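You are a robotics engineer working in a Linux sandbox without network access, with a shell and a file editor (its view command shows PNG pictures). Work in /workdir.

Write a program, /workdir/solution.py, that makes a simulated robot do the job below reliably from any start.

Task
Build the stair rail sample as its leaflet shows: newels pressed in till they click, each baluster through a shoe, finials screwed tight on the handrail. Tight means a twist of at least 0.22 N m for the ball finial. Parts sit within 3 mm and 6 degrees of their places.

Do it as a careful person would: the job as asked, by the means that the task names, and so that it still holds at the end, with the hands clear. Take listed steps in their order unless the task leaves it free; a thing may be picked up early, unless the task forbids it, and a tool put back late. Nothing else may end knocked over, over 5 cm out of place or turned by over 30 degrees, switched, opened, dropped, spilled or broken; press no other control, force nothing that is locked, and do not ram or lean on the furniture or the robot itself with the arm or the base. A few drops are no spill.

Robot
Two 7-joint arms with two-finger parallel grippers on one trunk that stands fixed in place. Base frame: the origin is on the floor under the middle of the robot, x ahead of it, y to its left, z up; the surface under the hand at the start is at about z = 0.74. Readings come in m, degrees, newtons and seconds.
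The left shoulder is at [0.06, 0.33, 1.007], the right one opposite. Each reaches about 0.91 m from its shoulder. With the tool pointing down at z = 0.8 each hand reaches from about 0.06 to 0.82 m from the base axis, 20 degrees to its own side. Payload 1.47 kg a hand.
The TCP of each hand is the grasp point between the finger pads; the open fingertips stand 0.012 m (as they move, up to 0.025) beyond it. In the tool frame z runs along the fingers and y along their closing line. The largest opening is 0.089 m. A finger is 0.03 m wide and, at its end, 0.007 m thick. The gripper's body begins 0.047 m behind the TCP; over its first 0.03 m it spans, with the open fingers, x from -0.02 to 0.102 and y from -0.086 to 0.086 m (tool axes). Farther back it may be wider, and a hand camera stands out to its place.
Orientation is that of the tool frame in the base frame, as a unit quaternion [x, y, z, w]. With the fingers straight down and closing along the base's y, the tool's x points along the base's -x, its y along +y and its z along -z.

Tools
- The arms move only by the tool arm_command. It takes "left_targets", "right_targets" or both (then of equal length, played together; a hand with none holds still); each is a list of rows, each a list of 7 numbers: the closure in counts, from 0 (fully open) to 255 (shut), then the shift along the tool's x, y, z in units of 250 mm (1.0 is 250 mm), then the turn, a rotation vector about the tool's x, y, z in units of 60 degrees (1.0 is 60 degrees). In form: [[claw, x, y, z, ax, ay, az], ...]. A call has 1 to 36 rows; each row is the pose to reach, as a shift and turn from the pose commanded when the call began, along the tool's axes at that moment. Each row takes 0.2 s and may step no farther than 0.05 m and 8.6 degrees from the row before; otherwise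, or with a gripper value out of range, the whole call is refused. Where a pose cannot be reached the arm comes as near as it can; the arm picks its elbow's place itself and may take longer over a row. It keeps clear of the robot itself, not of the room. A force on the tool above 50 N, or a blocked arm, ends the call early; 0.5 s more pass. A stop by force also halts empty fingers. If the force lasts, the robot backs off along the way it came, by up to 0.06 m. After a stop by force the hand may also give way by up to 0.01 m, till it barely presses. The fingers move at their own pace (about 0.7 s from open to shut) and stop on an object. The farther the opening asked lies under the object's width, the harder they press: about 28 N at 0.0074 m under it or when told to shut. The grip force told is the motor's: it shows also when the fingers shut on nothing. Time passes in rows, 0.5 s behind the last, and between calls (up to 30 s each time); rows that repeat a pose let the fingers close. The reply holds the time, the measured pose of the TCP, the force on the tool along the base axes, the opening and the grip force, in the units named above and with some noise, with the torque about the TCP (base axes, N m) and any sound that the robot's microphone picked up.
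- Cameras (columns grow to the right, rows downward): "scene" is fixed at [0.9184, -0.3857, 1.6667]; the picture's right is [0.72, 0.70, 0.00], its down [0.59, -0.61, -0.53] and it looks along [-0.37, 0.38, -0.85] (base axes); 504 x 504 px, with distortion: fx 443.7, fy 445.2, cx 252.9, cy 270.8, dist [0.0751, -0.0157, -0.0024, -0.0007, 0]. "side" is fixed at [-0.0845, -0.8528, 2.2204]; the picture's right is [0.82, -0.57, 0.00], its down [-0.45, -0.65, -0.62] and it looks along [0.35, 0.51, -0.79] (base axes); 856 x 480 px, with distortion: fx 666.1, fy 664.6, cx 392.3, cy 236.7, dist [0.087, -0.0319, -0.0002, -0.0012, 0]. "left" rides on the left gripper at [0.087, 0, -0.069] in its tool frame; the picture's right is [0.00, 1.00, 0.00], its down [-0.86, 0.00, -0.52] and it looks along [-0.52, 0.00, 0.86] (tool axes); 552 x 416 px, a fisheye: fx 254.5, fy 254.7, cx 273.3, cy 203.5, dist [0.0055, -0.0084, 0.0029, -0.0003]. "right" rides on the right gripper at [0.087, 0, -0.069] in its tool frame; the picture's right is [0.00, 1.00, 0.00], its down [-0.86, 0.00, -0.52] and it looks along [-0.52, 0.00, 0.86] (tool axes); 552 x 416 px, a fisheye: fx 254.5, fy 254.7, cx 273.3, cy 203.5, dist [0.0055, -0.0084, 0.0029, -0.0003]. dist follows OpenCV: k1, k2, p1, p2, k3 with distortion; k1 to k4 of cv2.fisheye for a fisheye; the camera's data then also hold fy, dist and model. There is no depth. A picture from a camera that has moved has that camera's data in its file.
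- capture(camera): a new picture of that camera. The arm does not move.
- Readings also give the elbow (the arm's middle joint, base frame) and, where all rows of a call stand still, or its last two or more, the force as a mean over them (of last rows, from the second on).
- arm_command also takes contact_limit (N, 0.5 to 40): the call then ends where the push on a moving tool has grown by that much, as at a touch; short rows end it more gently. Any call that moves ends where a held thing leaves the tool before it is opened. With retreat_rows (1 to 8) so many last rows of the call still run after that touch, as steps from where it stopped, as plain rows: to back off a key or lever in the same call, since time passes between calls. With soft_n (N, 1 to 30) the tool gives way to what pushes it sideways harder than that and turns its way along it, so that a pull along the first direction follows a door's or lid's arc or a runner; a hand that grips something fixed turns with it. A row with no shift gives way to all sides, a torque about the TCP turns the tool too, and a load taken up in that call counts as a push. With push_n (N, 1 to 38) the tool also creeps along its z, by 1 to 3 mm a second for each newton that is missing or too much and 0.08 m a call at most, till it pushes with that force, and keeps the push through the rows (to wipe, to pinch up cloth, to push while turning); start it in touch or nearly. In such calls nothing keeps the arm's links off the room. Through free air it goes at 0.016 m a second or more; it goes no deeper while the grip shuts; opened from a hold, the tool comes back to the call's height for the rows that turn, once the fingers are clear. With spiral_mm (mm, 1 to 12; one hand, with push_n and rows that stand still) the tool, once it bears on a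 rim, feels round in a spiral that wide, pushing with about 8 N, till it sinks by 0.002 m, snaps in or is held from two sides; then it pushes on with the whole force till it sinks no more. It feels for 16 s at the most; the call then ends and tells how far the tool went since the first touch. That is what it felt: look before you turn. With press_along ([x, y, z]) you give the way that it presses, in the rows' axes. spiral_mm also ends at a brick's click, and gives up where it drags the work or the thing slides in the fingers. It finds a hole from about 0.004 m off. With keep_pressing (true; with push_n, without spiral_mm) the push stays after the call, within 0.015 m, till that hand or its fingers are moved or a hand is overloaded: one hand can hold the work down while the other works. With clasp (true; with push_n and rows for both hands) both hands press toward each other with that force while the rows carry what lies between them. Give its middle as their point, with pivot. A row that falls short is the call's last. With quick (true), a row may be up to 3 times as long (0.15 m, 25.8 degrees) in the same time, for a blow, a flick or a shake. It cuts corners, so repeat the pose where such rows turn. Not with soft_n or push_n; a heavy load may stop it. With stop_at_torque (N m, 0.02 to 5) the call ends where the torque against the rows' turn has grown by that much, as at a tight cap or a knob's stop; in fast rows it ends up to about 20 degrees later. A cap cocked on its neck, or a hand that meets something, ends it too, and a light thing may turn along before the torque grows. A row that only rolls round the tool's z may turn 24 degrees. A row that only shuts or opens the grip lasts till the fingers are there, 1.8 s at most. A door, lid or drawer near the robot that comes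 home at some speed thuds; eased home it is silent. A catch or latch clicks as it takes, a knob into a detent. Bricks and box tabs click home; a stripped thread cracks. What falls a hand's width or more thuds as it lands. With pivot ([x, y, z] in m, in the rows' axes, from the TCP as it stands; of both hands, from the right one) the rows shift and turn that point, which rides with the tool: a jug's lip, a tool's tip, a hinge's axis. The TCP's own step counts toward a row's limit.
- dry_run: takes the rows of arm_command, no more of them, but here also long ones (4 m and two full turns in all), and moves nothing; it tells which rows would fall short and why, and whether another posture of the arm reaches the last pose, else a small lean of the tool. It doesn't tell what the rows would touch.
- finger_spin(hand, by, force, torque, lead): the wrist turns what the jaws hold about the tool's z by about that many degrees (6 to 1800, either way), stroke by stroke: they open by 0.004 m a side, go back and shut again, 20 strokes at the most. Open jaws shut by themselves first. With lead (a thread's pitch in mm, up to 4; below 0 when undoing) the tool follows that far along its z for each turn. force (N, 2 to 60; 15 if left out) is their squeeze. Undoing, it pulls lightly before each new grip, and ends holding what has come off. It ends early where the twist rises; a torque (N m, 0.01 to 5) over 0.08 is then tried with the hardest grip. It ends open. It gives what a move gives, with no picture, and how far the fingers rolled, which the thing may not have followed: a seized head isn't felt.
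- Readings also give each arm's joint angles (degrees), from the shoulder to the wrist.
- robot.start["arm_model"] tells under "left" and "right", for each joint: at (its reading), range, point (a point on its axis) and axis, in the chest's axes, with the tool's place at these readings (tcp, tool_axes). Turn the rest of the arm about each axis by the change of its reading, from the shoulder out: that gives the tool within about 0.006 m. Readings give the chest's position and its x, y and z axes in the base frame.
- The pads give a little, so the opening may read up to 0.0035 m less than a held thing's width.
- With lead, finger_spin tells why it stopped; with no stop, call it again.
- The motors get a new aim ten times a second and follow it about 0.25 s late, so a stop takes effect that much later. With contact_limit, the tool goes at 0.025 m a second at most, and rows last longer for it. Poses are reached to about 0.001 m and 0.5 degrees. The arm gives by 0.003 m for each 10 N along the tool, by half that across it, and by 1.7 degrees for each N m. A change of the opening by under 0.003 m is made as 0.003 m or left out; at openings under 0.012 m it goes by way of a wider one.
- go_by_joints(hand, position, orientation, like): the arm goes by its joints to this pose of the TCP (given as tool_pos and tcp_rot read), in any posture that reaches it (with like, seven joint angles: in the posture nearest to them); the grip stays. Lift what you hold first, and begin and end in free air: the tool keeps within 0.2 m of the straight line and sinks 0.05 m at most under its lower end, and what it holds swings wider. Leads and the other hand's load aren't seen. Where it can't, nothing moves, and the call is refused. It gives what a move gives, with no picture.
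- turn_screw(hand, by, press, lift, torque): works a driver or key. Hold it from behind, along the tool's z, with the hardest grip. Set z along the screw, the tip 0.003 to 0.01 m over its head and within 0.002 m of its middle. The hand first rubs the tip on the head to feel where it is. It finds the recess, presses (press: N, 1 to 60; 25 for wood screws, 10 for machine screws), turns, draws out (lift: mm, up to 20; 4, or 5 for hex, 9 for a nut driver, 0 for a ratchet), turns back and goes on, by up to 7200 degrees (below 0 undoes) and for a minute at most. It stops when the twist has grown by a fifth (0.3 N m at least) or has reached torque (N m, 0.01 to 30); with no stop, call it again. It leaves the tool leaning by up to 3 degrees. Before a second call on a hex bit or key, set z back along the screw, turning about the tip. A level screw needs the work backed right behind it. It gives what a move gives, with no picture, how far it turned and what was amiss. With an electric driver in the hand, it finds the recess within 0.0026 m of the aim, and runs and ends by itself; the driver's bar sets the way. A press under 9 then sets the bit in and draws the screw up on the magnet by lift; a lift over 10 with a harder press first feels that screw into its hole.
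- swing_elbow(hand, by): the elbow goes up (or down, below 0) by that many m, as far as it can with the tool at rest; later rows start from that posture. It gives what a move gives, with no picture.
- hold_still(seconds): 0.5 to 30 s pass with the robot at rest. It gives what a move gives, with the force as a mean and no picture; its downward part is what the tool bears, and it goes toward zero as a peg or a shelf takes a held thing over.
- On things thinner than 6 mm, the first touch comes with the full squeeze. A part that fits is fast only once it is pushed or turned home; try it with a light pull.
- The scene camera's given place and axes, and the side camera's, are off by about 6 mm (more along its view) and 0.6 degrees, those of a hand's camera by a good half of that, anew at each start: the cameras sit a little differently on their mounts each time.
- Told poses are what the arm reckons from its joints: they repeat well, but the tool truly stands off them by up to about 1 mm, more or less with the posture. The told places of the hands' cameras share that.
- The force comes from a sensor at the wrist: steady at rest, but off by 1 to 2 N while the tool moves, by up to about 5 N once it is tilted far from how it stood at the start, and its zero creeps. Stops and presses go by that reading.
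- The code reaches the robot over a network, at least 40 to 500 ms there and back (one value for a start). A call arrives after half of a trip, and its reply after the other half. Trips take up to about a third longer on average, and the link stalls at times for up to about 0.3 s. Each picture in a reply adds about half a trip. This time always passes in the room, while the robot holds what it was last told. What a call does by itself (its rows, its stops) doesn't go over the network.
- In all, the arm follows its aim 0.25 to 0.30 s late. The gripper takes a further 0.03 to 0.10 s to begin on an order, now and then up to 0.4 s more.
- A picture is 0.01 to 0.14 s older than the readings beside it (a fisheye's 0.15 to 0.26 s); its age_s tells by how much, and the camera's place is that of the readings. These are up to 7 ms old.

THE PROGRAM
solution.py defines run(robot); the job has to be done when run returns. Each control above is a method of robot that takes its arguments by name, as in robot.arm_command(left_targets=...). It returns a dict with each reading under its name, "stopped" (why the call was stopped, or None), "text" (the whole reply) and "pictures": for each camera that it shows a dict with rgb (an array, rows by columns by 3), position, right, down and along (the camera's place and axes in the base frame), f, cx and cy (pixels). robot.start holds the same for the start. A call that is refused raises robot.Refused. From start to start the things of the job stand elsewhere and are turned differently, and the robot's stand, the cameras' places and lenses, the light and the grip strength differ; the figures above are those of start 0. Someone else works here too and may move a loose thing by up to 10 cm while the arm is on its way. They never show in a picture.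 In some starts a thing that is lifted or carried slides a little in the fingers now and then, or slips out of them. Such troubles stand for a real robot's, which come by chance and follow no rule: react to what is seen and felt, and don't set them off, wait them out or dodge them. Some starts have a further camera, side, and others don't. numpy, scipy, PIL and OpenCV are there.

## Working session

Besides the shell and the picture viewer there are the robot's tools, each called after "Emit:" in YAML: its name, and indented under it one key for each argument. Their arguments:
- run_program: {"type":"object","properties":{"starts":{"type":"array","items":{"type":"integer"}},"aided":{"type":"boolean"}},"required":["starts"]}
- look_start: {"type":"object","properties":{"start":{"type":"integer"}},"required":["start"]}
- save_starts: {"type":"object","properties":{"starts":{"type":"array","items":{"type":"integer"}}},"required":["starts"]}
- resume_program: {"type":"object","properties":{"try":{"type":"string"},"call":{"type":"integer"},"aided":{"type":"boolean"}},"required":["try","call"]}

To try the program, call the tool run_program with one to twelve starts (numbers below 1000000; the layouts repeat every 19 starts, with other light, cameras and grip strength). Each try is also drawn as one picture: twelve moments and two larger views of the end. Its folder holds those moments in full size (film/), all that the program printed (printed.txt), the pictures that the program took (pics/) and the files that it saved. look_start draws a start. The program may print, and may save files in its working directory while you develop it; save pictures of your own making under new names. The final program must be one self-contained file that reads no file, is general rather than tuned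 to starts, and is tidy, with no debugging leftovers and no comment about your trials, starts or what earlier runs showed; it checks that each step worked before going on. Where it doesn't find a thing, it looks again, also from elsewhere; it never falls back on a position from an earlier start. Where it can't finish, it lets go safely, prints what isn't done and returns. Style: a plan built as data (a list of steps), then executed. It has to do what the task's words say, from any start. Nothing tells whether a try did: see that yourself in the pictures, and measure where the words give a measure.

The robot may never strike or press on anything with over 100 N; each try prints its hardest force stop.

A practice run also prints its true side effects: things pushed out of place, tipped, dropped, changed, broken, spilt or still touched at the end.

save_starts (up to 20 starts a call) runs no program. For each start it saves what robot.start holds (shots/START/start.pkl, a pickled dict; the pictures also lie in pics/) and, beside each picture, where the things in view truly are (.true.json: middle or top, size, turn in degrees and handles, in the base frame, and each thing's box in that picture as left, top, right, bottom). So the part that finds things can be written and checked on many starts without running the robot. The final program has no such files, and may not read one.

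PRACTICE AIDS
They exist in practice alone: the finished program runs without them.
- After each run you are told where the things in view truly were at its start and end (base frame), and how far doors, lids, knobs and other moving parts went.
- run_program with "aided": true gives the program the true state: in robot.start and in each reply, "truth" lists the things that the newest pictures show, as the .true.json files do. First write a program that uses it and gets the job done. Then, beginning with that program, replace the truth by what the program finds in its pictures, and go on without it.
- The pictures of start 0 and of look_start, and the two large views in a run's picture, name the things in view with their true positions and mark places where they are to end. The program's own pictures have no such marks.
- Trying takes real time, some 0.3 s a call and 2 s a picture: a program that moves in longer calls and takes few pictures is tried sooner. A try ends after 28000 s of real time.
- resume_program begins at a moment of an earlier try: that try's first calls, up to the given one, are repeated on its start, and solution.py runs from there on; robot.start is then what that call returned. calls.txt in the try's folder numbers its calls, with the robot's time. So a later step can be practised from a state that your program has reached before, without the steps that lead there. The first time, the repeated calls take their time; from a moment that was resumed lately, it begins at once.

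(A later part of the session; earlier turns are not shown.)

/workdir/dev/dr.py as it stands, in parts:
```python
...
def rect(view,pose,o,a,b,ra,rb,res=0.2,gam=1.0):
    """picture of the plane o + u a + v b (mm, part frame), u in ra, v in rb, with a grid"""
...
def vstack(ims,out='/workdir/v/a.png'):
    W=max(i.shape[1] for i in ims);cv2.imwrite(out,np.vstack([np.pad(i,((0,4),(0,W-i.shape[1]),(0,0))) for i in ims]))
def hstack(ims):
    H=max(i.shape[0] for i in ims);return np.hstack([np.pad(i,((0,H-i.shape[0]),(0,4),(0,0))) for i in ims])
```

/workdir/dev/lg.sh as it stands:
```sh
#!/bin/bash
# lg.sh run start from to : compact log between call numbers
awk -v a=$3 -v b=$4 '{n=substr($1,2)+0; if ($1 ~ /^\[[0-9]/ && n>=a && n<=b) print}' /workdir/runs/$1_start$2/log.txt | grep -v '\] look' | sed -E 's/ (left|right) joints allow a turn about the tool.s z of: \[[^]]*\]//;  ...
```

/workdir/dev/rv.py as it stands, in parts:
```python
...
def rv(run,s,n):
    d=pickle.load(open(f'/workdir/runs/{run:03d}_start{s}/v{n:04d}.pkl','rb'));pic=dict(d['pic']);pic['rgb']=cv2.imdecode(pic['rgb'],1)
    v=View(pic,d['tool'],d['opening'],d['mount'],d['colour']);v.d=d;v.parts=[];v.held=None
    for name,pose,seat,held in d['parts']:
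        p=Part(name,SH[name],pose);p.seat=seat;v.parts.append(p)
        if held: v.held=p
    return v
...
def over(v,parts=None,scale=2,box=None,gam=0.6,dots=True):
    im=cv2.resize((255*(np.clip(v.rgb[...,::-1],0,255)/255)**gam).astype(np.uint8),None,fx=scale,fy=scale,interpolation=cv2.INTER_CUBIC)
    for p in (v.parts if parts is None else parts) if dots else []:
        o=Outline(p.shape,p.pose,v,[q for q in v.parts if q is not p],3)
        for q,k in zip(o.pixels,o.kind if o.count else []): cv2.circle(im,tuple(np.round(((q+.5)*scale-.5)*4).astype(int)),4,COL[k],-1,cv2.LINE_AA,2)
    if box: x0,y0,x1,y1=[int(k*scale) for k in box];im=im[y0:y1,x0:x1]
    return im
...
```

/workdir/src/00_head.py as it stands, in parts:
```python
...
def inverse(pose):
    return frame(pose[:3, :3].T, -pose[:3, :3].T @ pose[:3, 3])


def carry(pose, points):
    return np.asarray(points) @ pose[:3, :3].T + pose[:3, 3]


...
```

```bash
cd /workdir; dev/lg.sh 010 4 150 300 250 | grep -v "go_" | grep -v "a0.0 p"
```

```text
[152 317s] fit oak skirt moved [0.1 0.43 0.77] 0.9deg share 0.53 vs truth [-0.24 0.71 0.77] yaw 0.3 tilt 0.3/0
[152 317s] #### choose handrail 0 left lean 0 0 cost 1.2 
[152 317s] == build_in handrail
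[158 329s] fit base moved [-1.19 -0.62 0. ] 0.2deg share 0.71 vs truth [-1.04 -0.05 0.5 ] yaw -0.4 tilt 0.0/0
[158 329s] fit oak newel moved [-0.58 1.33 0. ] 0.1deg share 0.51 vs truth [-0.36 0.01 -0.5 ] yaw 0.5 tilt 0.0/0
[158 329s] fit white newel moved [-0.42 -0.46 0. ] 0.2deg share 0.54 vs truth [-0.85 1.2 -0.5 ] yaw -0.4 tilt 0.0/0
[170 346s] fit handrail moved [0.38 1.6 0. ] 0.2deg share 0.42 vs truth [-0.09 1.05 0. ] yaw -0.0 tilt 0.0/0
[171 348s] arm l 1r c83 d[-1.79 -0.36 0.31] a0.2 p [405.3 -20.6 839.9] F [-0.2, -0.1, 0.3] w 0.0599 
[172 352s] arm l 18r c83 d[0. 0. 70.] a0.0 {'contact_limit': 8} p [405.1 -20.3 769.3] F [-0.4, 0.1, 0.2] w 0.0599 
[174 354s] fit handrail moved [0.31 0.01 0. ] 0.0deg share 0.21 vs truth [0.22 1.07 0. ] yaw -0.0 tilt 0.0/0
[177 358s] fit handrail moved [-0.28 -0.01 0. ] 0.2deg share 0.21 vs truth [-0.06 1.06 0. ] yaw 0.1 tilt 0.0/0
[183 368s] fit handrail moved [-0.2 -0.01 0.84] 0.9deg share 0.16 vs truth [-0.72 0.36 1.01] yaw -0.1 tilt 0.7/0
[183 368s] fit handrail moved [-0.5 0.23 1.88] 0.2deg share 0.32 vs truth [-1.02 0.6 2.05] yaw -0.6 tilt 0.3/0
[183 368s] == leave left
[184 370s] arm l 1r c255 d[0.6 0.93 0. ] a0.3 p [528. -21.4 1027. ] F [-0.1, 0.0, -5.1] w 0.0514 
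[185 372s] arm l 4r c255 d[0.03 -0.02 12.58] a0.0 {'contact_limit': 3} p [527.5 -21.7 1014.8] F [-0.2, -0.1, -5.0] w 0.0514 
[186 379s] arm l 31r c255 d[0.13 -0.1 61. ] a0.0 {'contact_limit': 3} p [527.8 -20.9 959.8] F [-0.2, 0.4, -4.7] w 0.0514 STOP touch@31
[190 384s] fit handrail moved [-0.35 -0.2 4.82] 2.9deg share 0.38 vs truth [-1.45 0.9 4.82] yaw 0.3 tilt 2.9/0
[190 384s] #### choose finial -170 left lean -28 60 cost 2.7 RELAY to [396.91 -108. 740. ]
[190 384s] == set_down finial
[195 418s] fit finial moved [-0.72 -0.81 0. ] 0.2deg share 0.69 vs truth [-0.57 0.01 0.47] yaw -0.3 tilt 88.0/88
[196 420s] arm l 1r c126 d[-0.94 0.07 0.59] a0.2 p [662.2 362.9 850.8] F [-0.6, 0.8, 0.5] w 0.0451 
[197 425s] arm l 20r c126 d[28.17 -0. 72.98] a0.0 {'contact_limit': 8} p [653.4 357.5 773.4] F [-0.7, 0.4, 0.2] w 0.0451 
[199 426s] fit finial moved [0.23 -0.35 0. ] 0.1deg share 0.33 vs truth [-0.34 -0.33 0.47] yaw -0.2 tilt 88.0/88
[202 430s] fit finial moved [0.3 0.21 -0. ] 1.1deg share 0.33 vs truth [-0.04 -0.13 0.47] yaw 1.8 tilt 88.0/88
[206 447s] arm l 36r c255 d[-117.33 121.53 -27.35] a27.7 p [476.9 -173.1 1052.9] F [-0.4, 0.6, 0.2] w 0.034 
[207 452s] arm l 21r c255 d[-70.02 0.34 -95.47] a19.2 p [385. -99.5 1047.3] F [-0.2, 0.5, 0.2] w 0.034 
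[210 456s] fit finial moved [-0.8 0.58 0.55] 0.3deg share 0.60 vs truth [-0.39 -0.52 0.68] yaw -4.3 tilt 1.2/2
[210 456s] fit finial moved [-0.9 0.6 1.36] 1.7deg share 0.62 vs truth [-0.49 -0.49 1.5 ] yaw -4.3 tilt 2.1/2
[210 456s] == leave left
[211 458s] arm l 1r c255 d[0.28 -0.28 0.48] a1.3 p [385.5 -100.1 807.9] F [-0.1, 0.1, 0.1] w 0.034 
[212 460s] arm l 5r c255 d[-15.27 0.38 8.94] a0.0 {'contact_limit': 4} p [385.9 -99.5 790. ] F [-0.2, 0.3, 0.0] w 0.034 
[213 462s] arm l 7r c255 d[-10.35 0.26 6.06] a0.0 {'contact_limit': 4} p [386.1 -99.4 782.5] F [-0.1, 0.3, 1.0] w 0.034 STOP touch@7
[215 466s] #### choose finial -170 left lean 0 0 cost 1.7 
[215 466s] == build_in finial
[219 473s] fit finial moved [0.98 1.27 0. ] 0.0deg share 0.57 vs truth [-0.11 0.27 -0.09] yaw -4.6 tilt 0.0/0
[221 480s] arm l 18r c126 d[0. 0. 70.] a0.0 {'contact_limit': 8} p [398.5 -107.5 785.4] F [-0.2, 0.1, 0.2] w 0.0448 
[223 481s] fit finial moved [-0.65 -0.09 0. ] 0.0deg share 0.41 vs truth [-0.77 0.18 -0.09] yaw -4.6 tilt 0.0/0
[226 485s] fit finial moved [-0.17 0.05 0. ] 0.1deg share 0.40 vs truth [-0.93 0.23 -0.09] yaw -4.7 tilt 0.0/0
[232 494s] fit finial moved [0.07 -0.73 0.73] 0.1deg share 0.40 vs truth [-0.35 -0.25 0.76] yaw -4.4 tilt 0.3/0
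[232 494s] fit finial moved [0.02 -1.2 1.23] 0.6deg share 0.41 vs truth [-0.4 -0.73 1.26] yaw -4.4 tilt 0.7/0
[232 494s] fit base moved [-1.4 -1.77 0. ] 0.3deg share 0.70 vs truth [-2.45 -1.82 0.5 ] yaw -0.7 tilt 0.0/0
[232 494s] fit white newel moved [0.14 0.3 0. ] 0.0deg share 0.56 vs truth [-1.21 -0.34 -0.5 ] yaw -0.7 tilt 0.0/0
[232 494s] == leave left
[233 496s] arm l 1r c255 d[-0.04 0.25 0. ] a0.3 p [531.2 148.2 1063.7] F [-0.1, 0.4, 0.0] w 0.034 
[234 499s] arm l 8r c255 d[-0.04 -0.04 31.88] a0.0 {'contact_limit': 4} p [531.2 148.1 1031.4] F [-0.2, 0.6, 0.4] w 0.034 
[235 501s] arm l 11r c255 d[-0.02 -0.02 21. ] a0.0 {'contact_limit': 4} p [531.6 148.6 1022.9] F [2.3, 0.2, 0.9] w 0.034 STOP touch@6
[235 501s] == screw left
[236 564s] fin l {'by': 1800, 'torque': 0.3, 'lead': 1.25} p [531.1 148.6 1019.3] F [0.0, 0.2, 0.6] M [-0.01, 0.01, 0.01] w 0.0503 fingers rolled: 980.0 strokes: 6
[237 625s] fin l {'by': 1800, 'torque': 0.3, 'lead': 1.25} p [531.8 148.4 1017.2] F [-0.1, 0.2, 0.4] M [-0.01, -0.01, 0.01] w 0.0503 fingers rolled: 900.0 strokes: 6
[238 660s] fin l {'by': 1800, 'torque': 0.3, 'lead': 1.25} p [531.4 148.9 1016.4] F [-0.2, 0.1, 0.1] M [0.01, -0.03, 0.01] w 0.05 STOP the twist at the wrist rose to the torque asked for fingers rolled: 284.0 strokes: 4 stopped: the twist at the wris
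[240 664s] arm l 8r c126 d[1.89 0.45 -76.53] a35.3 p [531.6 148.5 1092.1] F [0.1, 0.5, -0.1] w 0.0448 
[242 666s] fit finial moved [-0.09 0.84 0.49] 1.0deg share 0.54 vs truth [-1.3 -0.5 0.4] yaw 9.4 tilt 1.0/0
[242 666s] #### choose finial 170 right lean 43 -45 cost 2.9 RELAY to [373.87 49.6 740. ]
[242 666s] == set_down finial
[248 702s] fit finial moved [0.69 -2.18 0. ] 0.1deg share 0.62 vs truth [-204.68 -17.52 -238.53] yaw 7.1 tilt 88.0/0
[249 704s] arm r 1r c126 d[0.89 2.29 0.61] a0.1 p [292. 134.3 846.2] F [0.1, -0.6, -0.3] w 0.0448 
[250 709s] arm r 19r c126 d[-40.92 -0. 63.88] a0.0 {'contact_limit': 8} p [306.1 133.6 772.3] F [-0.1, -0.6, -0.3] w 0.0448 
[252 710s] fit finial moved [-0.48 0.08 0. ] 0.4deg share 0.56 vs truth [-205.16 -17.44 -238.53] yaw 6.7 tilt 88.0/0
[255 714s] fit finial moved [0.27 -1.48 0. ] 1.0deg share 0.53 vs truth [-204.89 -18.92 -238.53] yaw 7.7 tilt 88.0/0
[260 723s] fit finial moved [-0.1 -0.17 0.28] 0.0deg share 0.38 vs truth [-157.23 -99.74 -204.17] yaw 6.2 tilt 0.8/0
[260 723s] fit finial moved [-0.1 -0.16 0.29] 0.1deg share 0.38 vs truth [-157.24 -99.73 -204.15] yaw 6.2 tilt 0.8/0
[260 723s] == leave right
[261 725s] arm r 1r c255 d[0.17 -1.2 -0.17] a0.8 p [373.2 64.6 812.9] F [0.2, -0.8, -0.2] w 0.0344 
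[262 727s] arm r 5r c255 d[12.66 -0.24 12.63] a0.0 {'contact_limit': 4} p [373.4 64. 794.9] F [0.6, -0.9, -0.2] w 0.0344 
[263 729s] arm r 7r c255 d[8.49 -0.16 8.47] a0.0 {'contact_limit': 4} p [373.1 64.2 788.2] F [0.3, -0.9, 0.5] w 0.0344 STOP touch@7
[265 733s] #### choose finial 170 right lean 0 0 cost 1.6 
[265 733s] == build_in finial
[269 739s] fit finial moved [-1.41 -1.04 0. ] 0.5deg share 0.57 vs truth [-159.54 -100.44 -230.09] yaw 5.9 tilt 0.0/0
[270 741s] arm r 1r c126 d[-1.3 1.07 -0.04] a0.5 p [371.9 49.4 855.8] F [0.5, -0.8, 0.0] w 0.0448 
[271 746s] arm r 18r c126 d[0. -0. 70.] a0.0 {'contact_limit': 8} p [371.6 49.1 785.8] F [0.2, -0.8, 0.5] w 0.0448 
[273 747s] fit finial moved [0.17 0.49 0. ] 0.0deg share 0.35 vs truth [-159.37 -99.94 -230.09] yaw 5.8 tilt 0.0/0
[276 751s] fit finial moved [-0.12 -0.73 0. ] 0.1deg share 0.37 vs truth [-159.49 -100.67 -230.09] yaw 5.7 tilt 0.0/0
[282 760s] fit finial moved [0.54 0.12 0.6 ] 0.4deg share 0.51 vs truth [-11.13 -342.31 47.14] yaw 9.1 tilt 0.2/0
[282 760s] fit finial moved [1.11 0.06 1.28] 1.5deg share 0.54 vs truth [-10.56 -342.37 47.81] yaw 9.1 tilt 1.4/0
[282 760s] fit base moved [-1.28 -0.32 0. ] 0.4deg share 0.74 vs truth [-2.72 -2.14 0.5 ] yaw -0.2 tilt 0.0/0
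[282 760s] fit oak newel moved [0.86 0.35 0. ] 0.5deg share 0.31 vs truth [-1.74 -1.72 -0.5 ] yaw 0.2 tilt 0.0/0
[282 760s] == leave right
[283 763s] arm r 1r c255 d[0.04 -1.67 0. ] a0.3 p [519.6 -192. 1064. ] F [0.2, -0.7, 0.0] w 0.034 
[284 765s] arm r 8r c255 d[-0.15 0.02 30.83] a0.0 {'contact_limit': 4} p [519.9 -191.5 1032.9] F [0.3, -0.7, 0.0] w 0.034 
[285 767s] arm r 11r c255 d[-0.1 0.01 21. ] a0.0 {'contact_limit': 4} p [520.7 -191.5 1028. ] F [1.0, -0.8, 0.4] M [0.18, -0.03, 0.02] w 0.034 STOP touch@6
[287 771s] arm r 10r c255 d[-0.09 0.01 18.52] a0.0 {'contact_limit': 4} p [521.5 -191.4 1024.2] F [3.2, 0.3, -0.3] w 0.034 STOP touch@5
[287 771s] == screw right
[288 834s] fin r {'by': 1800, 'torque': 0.3, 'lead': 1.25} p [521.8 -191.4 1020.9] F [-0.3, -0.9, 0.2] M [0.16, -0.06, 0.01] w 0.0503 fingers rolled: 1030.0 strokes: 7
[289 896s] fin r {'by': 1800, 'torque': 0.3, 'lead': 1.25} p [521.5 -191.5 1018.4] F [0.0, -0.8, 0.3] M [0.16, -0.03, 0.02] w 0.0503 fingers rolled: 900.0 strokes: 6
[290 932s] fin r {'by': 1800, 'torque': 0.3, 'lead': 1.25} p [521.9 -191.4 1018. ] F [-0.1, -0.6, 0.2] M [0.12, -0.05, 0.01] w 0.05 STOP the twist at the wrist rose to the torque asked for fingers rolled: 232.0 strokes: 4 stopped: the twist at the wr
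[292 936s] arm r 8r c126 d[-2.59 -1.1 -76.09] a38.9 p [520.6 -191.1 1094.5] F [0.3, -0.9, 0.3] M [0.16, 0.01, 0.02] w 0.0448 
[294 937s] fit finial moved [0.64 -0.26 -0.87] 2.1deg share 0.57 vs truth [-10.1 -340.98 -0.95] yaw 9.4 tilt 2.1/0
[295 941s] end cpu 76.409677188
```

```bash
cd /workdir; for s in 1 5 14 11; do echo "-- $s"; grep -E "fit|choose|TROUBLE|STOP|heard" runs/010_start$s/log.txt | sed -E 's/ (left|right) joints allow.*\]//; s/  +/ /g' | cut -c1-250 | tail -12; done
```

```text
-- 1
[38 73s] fit shoe moved [2.04 0.2 0. ] 0.0deg share 0.93 vs truth [-0.41 -0.36 0. ] yaw -0.4 tilt 0.0/0
[38 73s] fit shoe moved [ 1.77 -0.14 0. ] 0.1deg share 0.89 vs truth [ 0.03 -0.12 0. ] yaw 0.3 tilt 0.0/0
[38 73s] fit shoe moved [ 1.72 -0.44 0. ] 0.1deg share 0.94 vs truth [ 0.62 -0.92 0. ] yaw -0.7 tilt 0.0/0
[38 73s] #### choose white newel -170 right lean 10 -80 cost 2.3 
[44 94s] fit white newel moved [-2.05 -1.08 0. ] 0.1deg share 0.76 vs truth [-0.51 -0.96 0. ] yaw -0.2 tilt 90.0/90
[48 103s] fit white newel moved [ 0.15 -0.02 0. ] 0.0deg share 0.66 vs truth [-0.36 -0.98 0. ] yaw -0.2 tilt 90.0/90
[51 107s] fit white newel moved [ 0.74 -0.02 0. ] 0.2deg share 0.65 vs truth [-0.62 -1.01 0. ] yaw -38.0 tilt 90.0/90
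[57 118s] fit white newel moved [ 3.57 0.01 -0.33] 3.2deg share 0.47 vs truth [-2.12 0.9 -0. ] yaw 0.5 tilt 3.1/4
[57 118s] fit white newel moved [ 3.65 0.01 -0.62] 3.9deg share 0.50 vs truth [-2.04 0.9 -0.3 ] yaw 0.5 tilt 3.9/4
[57 118s] fit base moved [0. 0. 0.] 0.0deg share 0.00 vs truth [-0.55 -0.38 0.5 ] yaw -0.5 tilt 0.0/0
[57 118s] TROUBLE in build_in the base is not where it was
[57 118s] TROUBLE in recover the base is not where it was
-- 5
[0 0s] #### choose white newel -170 left lean 20 -70 cost 2.4 
[5 11s] fit white newel moved [-0.2 -0.49 0. ] 0.2deg share 0.63 vs truth [0.96 0.22 0. ] yaw 15.0 tilt 90.0/90
[9 19s] fit white newel moved [0.15 0.04 0. ] 0.0deg share 0.61 vs truth [1.11 0.27 0. ] yaw 15.0 tilt 90.0/90
[12 22s] fit white newel moved [-0.31 -0.22 0. ] 0.1deg share 0.62 vs truth [0.8 0.04 0. ] yaw -17.0 tilt 90.0/90
[17 31s] fit white newel moved [0. 0.02 0. ] 0.0deg share 0.53 vs truth [0.5 0.15 0.34] yaw -0.3 tilt 0.5/0
[17 31s] fit white newel moved [-0. 0.03 0.01] 0.0deg share 0.53 vs truth [0.5 0.16 0.34] yaw -0.3 tilt 0.5/0
[17 31s] fit base moved [0. 0. 0.] 0.0deg share 0.00 vs truth [-0.47 0.37 0.5 ] yaw -0.5 tilt 0.0/0
[17 31s] TROUBLE in build_in the base is not where it was
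[17 31s] TROUBLE in recover the base is not where it was
-- 14
[0 0s] #### choose white newel -170 left lean -15 75 cost 2.4 
[5 11s] fit white newel moved [-0.35 0.8 0. ] 0.0deg share 0.48 vs truth [-0.42 1.4 0. ] yaw 12.0 tilt 90.0/90
[9 18s] fit white newel moved [0.32 0.42 0. ] 0.1deg share 0.30 vs truth [-0.09 1.82 0. ] yaw 12.0 tilt 90.0/90
[12 20s] fit white newel moved [-0.06 0.12 0. ] 0.2deg share 0.30 vs truth [-0.15 1.94 0. ] yaw 29.0 tilt 90.0/90
[19 40s] fit white newel moved [ 0.04 0.26 -0.03] 0.4deg share 0.56 vs truth [ 1.1 1.35 -1.33] yaw 0.2 tilt 0.4/0
[19 40s] fit white newel moved [ 0.03 0.32 -0.04] 0.4deg share 0.57 vs truth [ 1.09 1.41 -1.34] yaw 0.2 tilt 0.5/0
[19 40s] fit base moved [-0.36 0.01 -0. ] 0.1deg share 0.00 vs truth [-0.22 0.15 0.5 ] yaw 0.4 tilt 0.0/0
[19 40s] TROUBLE in build_in the base is not where it was
[19 40s] TROUBLE in recover the base is not where it was
-- 11
[0 0s] #### choose white newel -170 left lean -10 80 cost 3.8 
[6 12s] fit white newel moved [-0.75 0.26 0. ] 0.1deg share 0.60 vs truth [-1.38 -0.68 0. ] yaw 11.0 tilt 90.0/90
[10 19s] fit white newel moved [0.01 0.03 0. ] 0.0deg share 0.49 vs truth [-1.38 -0.65 0. ] yaw 11.0 tilt 90.0/90
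[13 22s] fit white newel moved [-0.15 -0.58 0. ] 0.0deg share 0.49 vs truth [-1.52 -0.24 0. ] yaw 4.0 tilt 90.0/90
[19 32s] fit white newel moved [ 0.04 -0.23 -0.14] 0.2deg share 0.50 vs truth [ 0.32 1.41 -0.03] yaw 0.5 tilt 0.5/0
[19 32s] fit white newel moved [ 0.04 -0.25 -0.14] 0.2deg share 0.49 vs truth [ 0.32 1.39 -0.02] yaw 0.5 tilt 0.5/0
[19 32s] fit base moved [0.86 0.01 0. ] 0.2deg share 0.00 vs truth [-0.54 -0.12 0.5 ] yaw -0.5 tilt 0.0/0
[19 32s] TROUBLE in build_in the base is not where it was
[19 32s] TROUBLE in recover the base is not where it was
```

View /workdir/runs/010_start4/film.png

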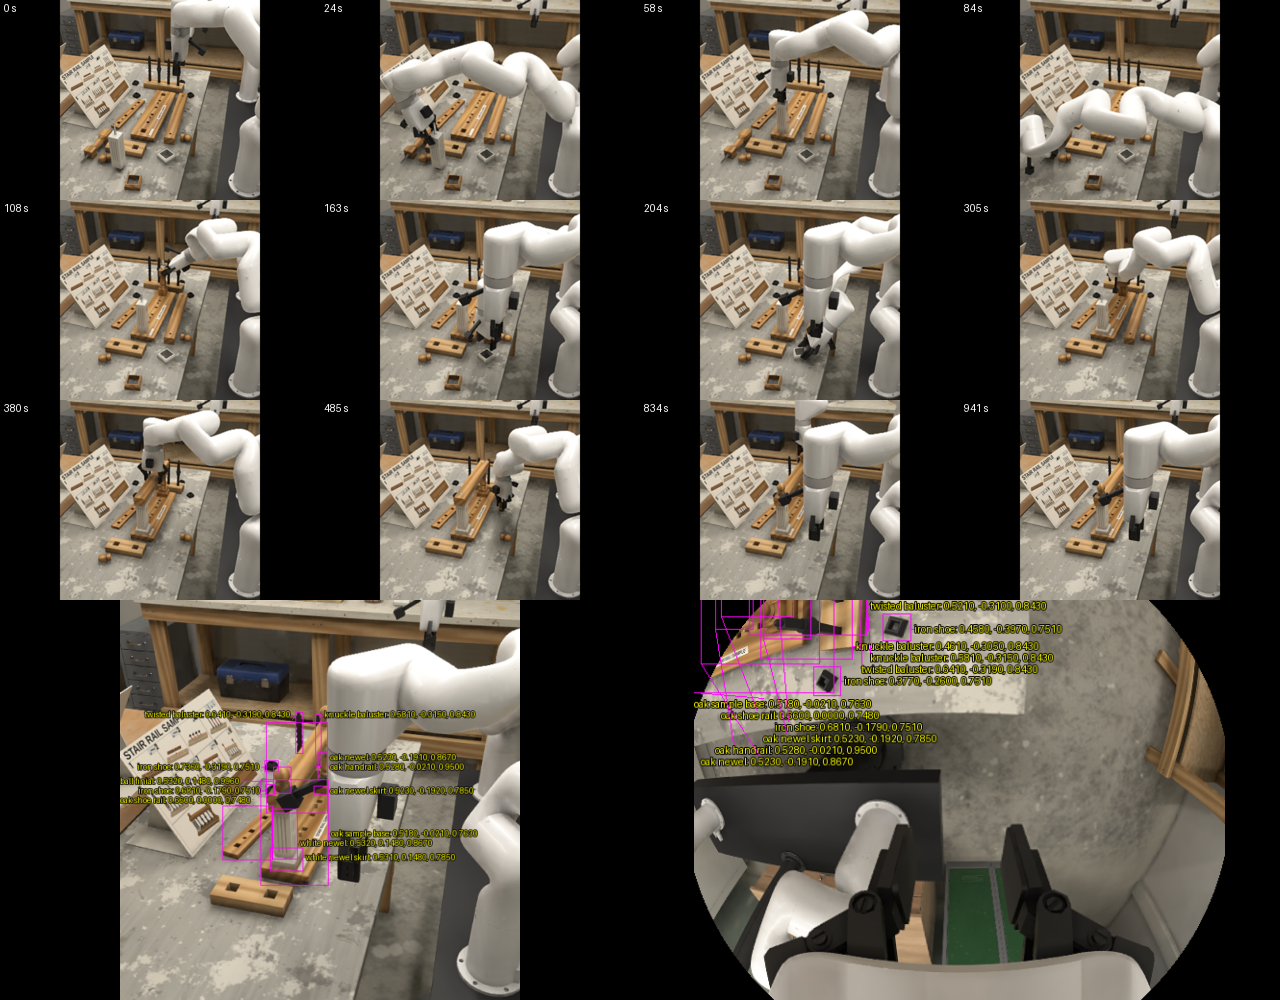

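```bash
cd /workdir; dev/lg.sh 010 1 10 20 330 | grep -v fit; dev/lg.sh 010 1 50 57 200 | grep -v fit;  export OMP_NUM_THREADS=1; sed -i "s/^SH={n:x for n,x,_ in KIT}.*/SH={n:x for n,x,_ in KIT}/" dev/rv.py; python3 dev/rv.py 1.1 - 1 10:1:12 10:1:44 10:1:57 10:5:17 10:14:19 10:11:19
```

```text
[10 24s] arm r 1r c255 d[0. 0. 0.] a0.0 p [380.5 284.2 773.1] F [-0.4, -1.1, 0.1] w 0.042 
[13 28s] arm r 3r c255 d[4.13 -0.04 -24.3 ] a0.0 p [381. 283.2 797.7] F [-0.1, -0.1, -2.1] w 0.042 
[14 30s] go_ r dJ0 J[59 45 3 76 2 50 -22] p [382.6 283.5 838.8] F [-0.4, 0.1, -0.2] w 0.0385 
[15 31s] go_ r dJ45 J[60 45 3 76 2 50 -22] p [382.5 283.6 838.8] F [0.3, 0.1, -0.1] w 0.0 STOP stopped (right hand): the held thing left the tool; the commanded pose is now the measured one stopped (right hand): the held thing left the tool; the commanded pose is now the measured one
[15 31s] TROUBLE in build_in the white newel slipped out of the fingers
[15 31s] == recover the white newel slipped out of the fingers
[16 34s] go_ r dJ2 J[14 5 0 101 1 70 -29] p [569.5 -204.9 1035.1] F [0.0, 0.4, -0.1] w 0.0 
[17 36s] go_ r dJ2 J[-33 -35 -2 126 -1 89 -35] p [300.7 -500.4 1099.9] F [0.1, -0.2, -0.3] w 0.0 
[18 39s] go_ l dJ1 J[4 26 1 70 0 84 -85] p [659. 280.6 1041.9] F [0.2, -0.1, -0.5] w 0.0889 
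[52 110s] arm r 3r c255 d[4.42 0.06 -24.51] a0.0 p [376.8 277.4 798. ] F [0.0, -0.3, -2.4] w 0.042 
[53 112s] go_ r dJ0 J[59 44 3 78 3 49 -28] p [377.4 278. 837.4] F [0.1, -0.4, -2.5] w 0.042 
[54 114s] go_ r dJ0 J[65 42 3 60 -42 76 -57] p [461.3 243.8 1005.3] F [-0.2, 0.0, -2.2] w 0.042 
[55 117s] go_ r dJ1 J[65 45 -3 82 -96 62 -53] p [553.8 227.1 946.1] F [0.2, -0.3, -1.9] w 0.042 
[57 118s] TROUBLE in build_in the base is not where it was
[57 118s] == recover the base is not where it was
[57 118s] TROUBLE in recover the base is not where it was
[57 118s] Traceback (most recent call last):
[57 118s] end cpu 14.039215113
```

View /workdir/v/a.png

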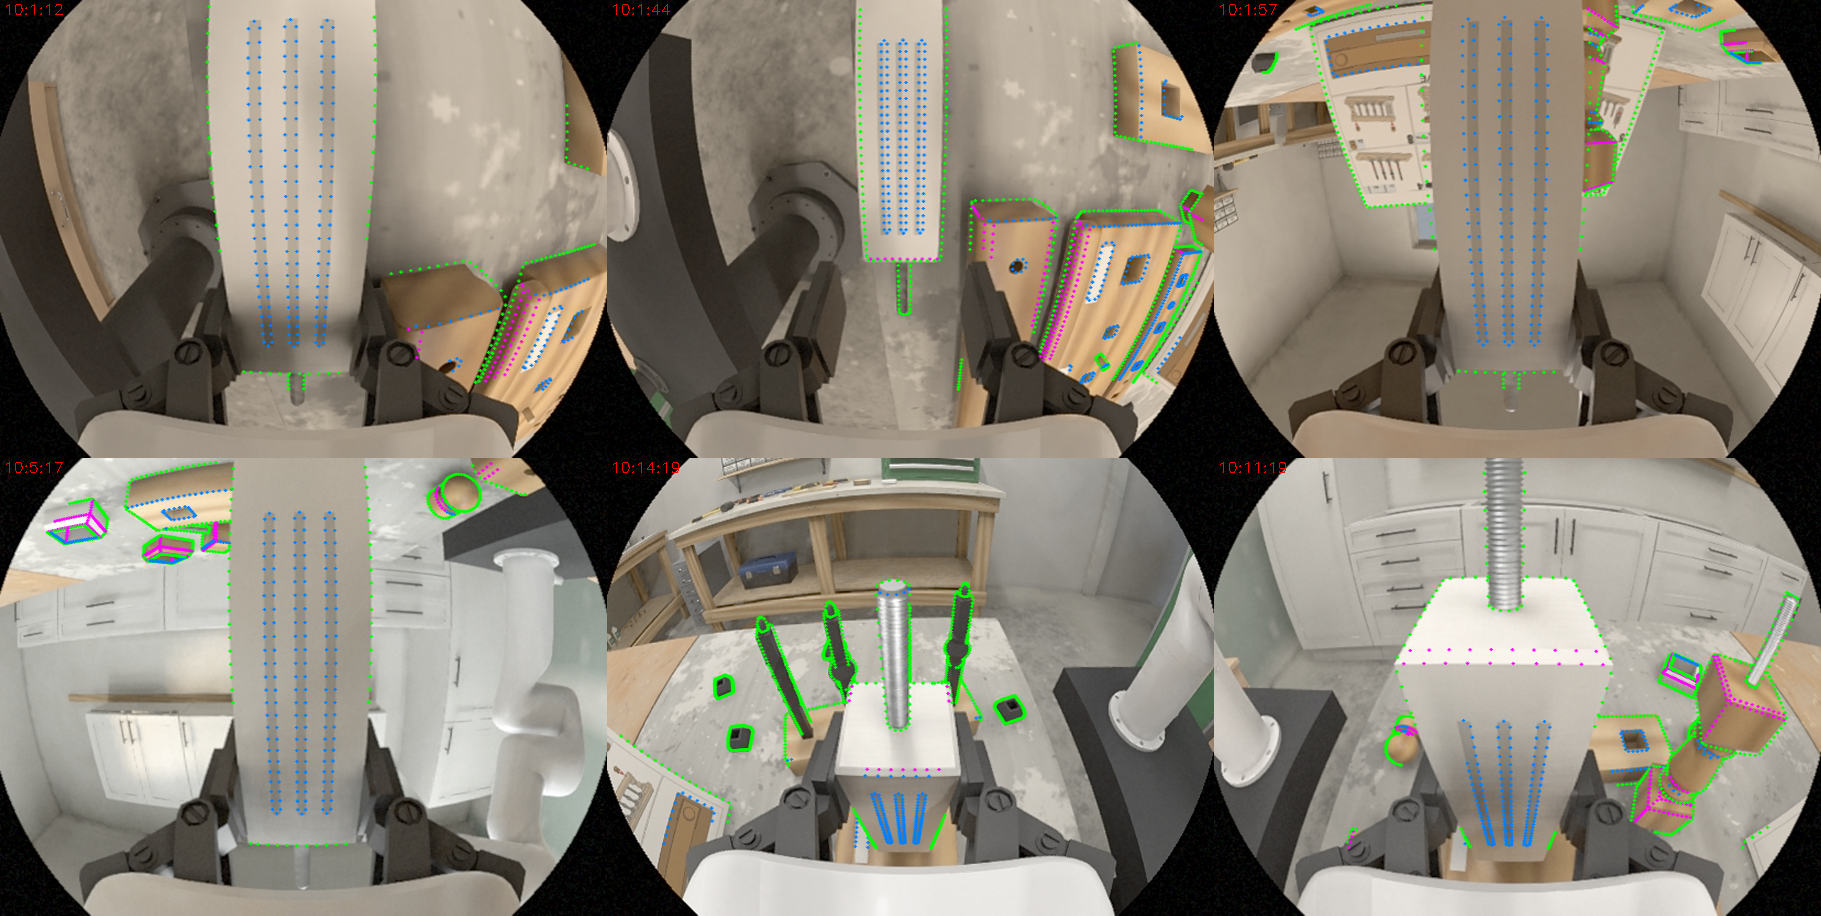

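```bash
cd /workdir; export OMP_NUM_THREADS=1; cat > /tmp/a.py <<'EOF'
import sys;sys.path.insert(0,'/workdir/dev')
from rv import *
ims=[]
for s,n in((1,12),(1,48),(1,9)):
    v=rv(10,s,n);p=[p for p in v.parts if p.name=='handrail'][0]
    x=200*np.sign(carry(inverse(p.pose),v.eye)[0]);print(carry(inverse(p.pose),v.eye))
    ims.append(rect(v,p.pose,(x,0,0),(0,1,0),(0,0,1),(-35,35),(-8,50),0.12,0.7))
a=hstack(ims)
ims=[over(rv(10,4,n),None,1.1) for n in (174,183,190)]
vstack([a,hstack(ims)])
EOF
python3 /tmp/a.py; grep -E "fit handrail|TROUBLE" runs/010_start9/log.txt | head -8 | cut -c1-200
```

```text
[0.2748 0.0554 0.1124]
[0.2687 0.0641 0.1121]
[0.2746 0.0549 0.1123]
[148 276s]    fit handrail moved [ 0.96 -1.64  0.  ] 0.1deg share 0.47 vs truth [ 0.75 -0.72  0.  ] yaw 0.5 tilt 0.0/0
[152 283s]    fit handrail moved [ 0.39 -0.01  0.  ] 0.6deg share 0.18 vs truth [ 1.14 -0.73  0.  ] yaw 1.1 tilt 0.0/0
[154 286s] TROUBLE in build_in the handrail is not where it was
[200 359s]    fit handrail moved [-0.01 -0.01  0.  ] 0.0deg share 0.55 vs truth [0.74 1.71 0.  ] yaw 1.0 tilt 180.0/0
[221 393s]    fit handrail moved [ 0.15 -0.13  0.  ] 0.0deg share 0.53 vs truth [0.9  1.59 0.  ] yaw 0.9 tilt 180.0/0
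[242 427s]    fit handrail moved [0.06 0.05 0.  ] 0.0deg share 0.55 vs truth [0.81 1.77 0.  ] yaw 0.9 tilt 180.0/0
[263 460s]    fit handrail moved [0.01 0.02 0.  ] 0.0deg share 0.54 vs truth [0.76 1.73 0.  ] yaw 0.9 tilt 180.0/0
[284 493s]    fit handrail moved [-0.07  0.02  0.  ] 0.0deg share 0.54 vs truth [0.69 1.74 0.  ] yaw 0.9 tilt 180.0/0
```

View /workdir/v/a.png

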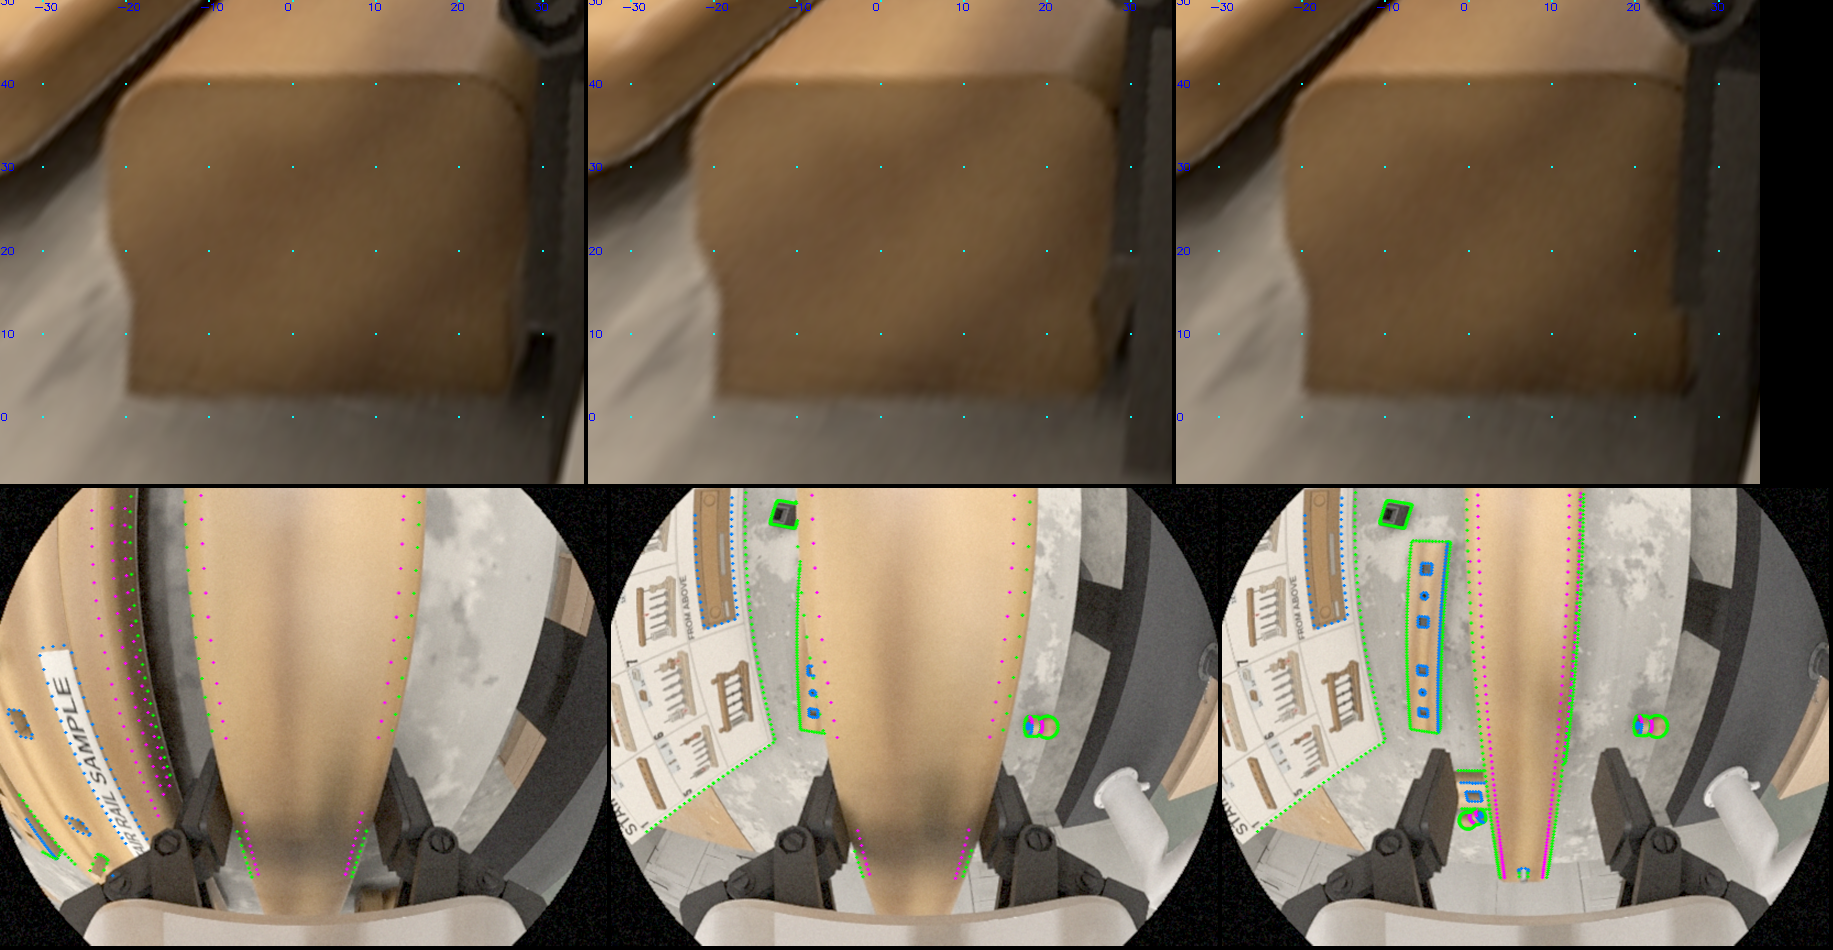

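```bash
cd /workdir; export OMP_NUM_THREADS=1; grep -E "fit white skirt|TROUBLE|choose white sk" runs/010_start2/log.txt | head -9 | cut -c1-200;  dev/lg.sh 010 7 100 126 200 | grep -v "go_"; dev/lg.sh 010 2 80 86 220
```

```text
[79 128s] #### choose white skirt -170 left lean -40 -40 cost 3.4 
[84 137s]    fit white skirt moved [ 2.39 -1.1   0.  ] 0.1deg share 0.37 vs truth [ 2.5  -2.03  0.  ] yaw 0.0 tilt 0.0/0
[88 144s]    fit white skirt moved [-0.36  0.33  0.  ] 0.1deg share 0.12 vs truth [ 2.14 -1.69  0.  ] yaw 0.1 tilt 0.0/0
[88 144s] TROUBLE in build_in the white skirt is not where it was
[111 174s] #### choose white skirt -170 left lean -40 -40 cost 3.4 
[115 184s]    fit white skirt moved [ 2.19 -0.94  0.  ] 0.1deg share 0.39 vs truth [ 2.41 -1.79  0.  ] yaw -0.1 tilt 0.0/0
[119 190s]    fit white skirt moved [-0.31 -0.16  0.  ] 0.1deg share 0.14 vs truth [ 2.1  -1.95  0.  ] yaw 0.1 tilt 0.0/0
[119 190s] TROUBLE in build_in the white skirt is not where it was
[142 219s] #### choose white skirt -170 left lean -40 -40 cost 3.4 
[100 171s] arm l 1r c57 d[0. 0. 0.] a0.0 p [525.4 132.6 818.7] F [-0.8, -0.3, 0.3] w 0.0688 
[101 173s] arm l 7r c57 d[0. -0. -70.] a0.0 p [525.9 86.7 872.2] F [-0.8, -0.1, 0.2] w 0.0688 
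[103 174s] fit white skirt moved [0.84 -0.76 0.67] 0.5deg share 0.55 vs truth [-0.08 -0.57 0.67] yaw -0.2 tilt 0.1/0
[103 174s] #### choose oak skirt 170 left lean -40 -40 cost 3.4 
[103 174s] == build_in oak skirt
[108 183s] fit oak skirt moved [0.58 -1.8 0. ] 0.0deg share 0.59 vs truth [0.3 -0.88 0. ] yaw 0.4 tilt 0.0/0
[109 184s] arm l 1r c57 d[-1.39 1.02 1.12] a0.0 p [408.9 370.6 823.5] F [-0.7, -0.4, -0.3] w 0.0688 
[110 188s] arm l 18r c57 d[0. 0. 70.] a0.0 {'contact_limit': 8} p [402.3 326.1 770.2] F [-0.5, -0.1, -0.3] w 0.0688 
[112 189s] fit oak skirt moved [-0.18 -0.79 0. ] 0.1deg share 0.41 vs truth [0.12 -1.67 0. ] yaw 0.5 tilt 0.0/0
[113 191s] arm l 1r c255 d[0. 0. 0.] a0.0 p [402.3 326.2 770.4] F [-0.4, -0.2, -0.2] w 0.0587 
[115 192s] fit oak skirt moved [-0.51 -0.52 0. ] 0.0deg share 0.40 vs truth [-0.39 -2.19 0. ] yaw -0.5 tilt 0.0/0
[116 193s] arm l 3r c255 d[-16.13 -0.06 -18.89] a0.0 p [402.2 326. 795.3] F [-0.4, -0.2, 0.0] w 0.0587 
[121 199s] fit oak skirt moved [0.14 1.12 0.21] 0.3deg share 0.36 vs truth [-0.8 -1.46 -0.48] yaw 0.2 tilt 0.2/0
[121 199s] fit oak skirt moved [-0.14 6.35 0.98] 1.3deg share 0.59 vs truth [-1.08 3.76 0.28] yaw 0.2 tilt 1.4/0
[121 199s] fit base moved [-0.82 2.23 0. ] 0.6deg share 0.70 vs truth [0.25 1.22 0.5 ] yaw -0.3 tilt 0.0/0
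[121 199s] fit oak newel moved [1.18 0.95 0. ] 0.2deg share 0.45 vs truth [-0.05 -0.25 -0.5 ] yaw 0.3 tilt 0.0/0
[121 199s] == leave left
[122 200s] arm l 1r c255 d[-2.78 -0.98 2.33] a1.4 p [525.6 -177.7 1025.4] F [-0.5, -0.5, -0.1] w 0.0587 
[123 202s] arm l 3r c255 d[5.96 -0.02 6.76] a0.0 {'contact_limit': 6} p [525.4 -177.4 1015.5] F [-0.6, -0.4, -0.4] w 0.0587 
[124 209s] arm l 36r c255 d[47.35 -0.14 53.76] a0.0 {'contact_limit': 6} p [525.9 -176.4 958.5] F [-0.6, 0.4, 0.2] w 0.0587 STOP touch@32
[125 210s] arm l 2r c255 d[-1.7 0.9 -1.92] a0.0 p [526. -176.8 961.3] F [-0.7, -0.4, -0.1] w 0.0587 
[126 211s] arm l 36r c255 d[46.97 -0.13 53.32] a0.0 {'contact_limit': 6} p [526.6 -176.2 958.4] F [-0.6, 0.3, 0.1] w 0.0587 STOP touch@6
[80 131s] go_ r dJ1 J[-34 -36 -1 127 -1 89 -34] p [298.7 -499.6 1100.4] F [0.2, 0.1, -0.2] w 0.0137 
[81 133s] arm l 1r c57 d[0. 0. 0.] a0.0 p [300.3 499.8 1100.1] F [0.2, -0.4, 0.4] w 0.0692 
[82 136s] go_ l dJ0 J[-17 43 1 88 56 42 79] p [743.7 435. 824.4] F [1.1, 0.8, 0.4] M [-0.05, 0.17, -0.16] w 0.0692 
[84 137s] fit white skirt moved [2.39 -1.1 0. ] 0.1deg share 0.37 vs truth [2.5 -2.03 0. ] yaw 0.0 tilt 0.0/0
[85 138s] arm l 1r c57 d[-1.83 0.73 1.81] a0.1 p [745.6 434.9 824.6] F [0.5, 0.2, 0.8] w 0.0692 
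[86 142s] arm l 18r c57 d[0. -0. 70.] a0.0 {'contact_limit': 8} p [778.4 402.8 771.2] F [0.5, 0.4, 0.5] w 0.0692 
```

```bash
cd /workdir; export OMP_NUM_THREADS=1; python3 dev/rv.py 1.7 100,40,460,360 2 10:2:84 10:2:88 10:7:115 10:7:121
```

```text
(no output)
```

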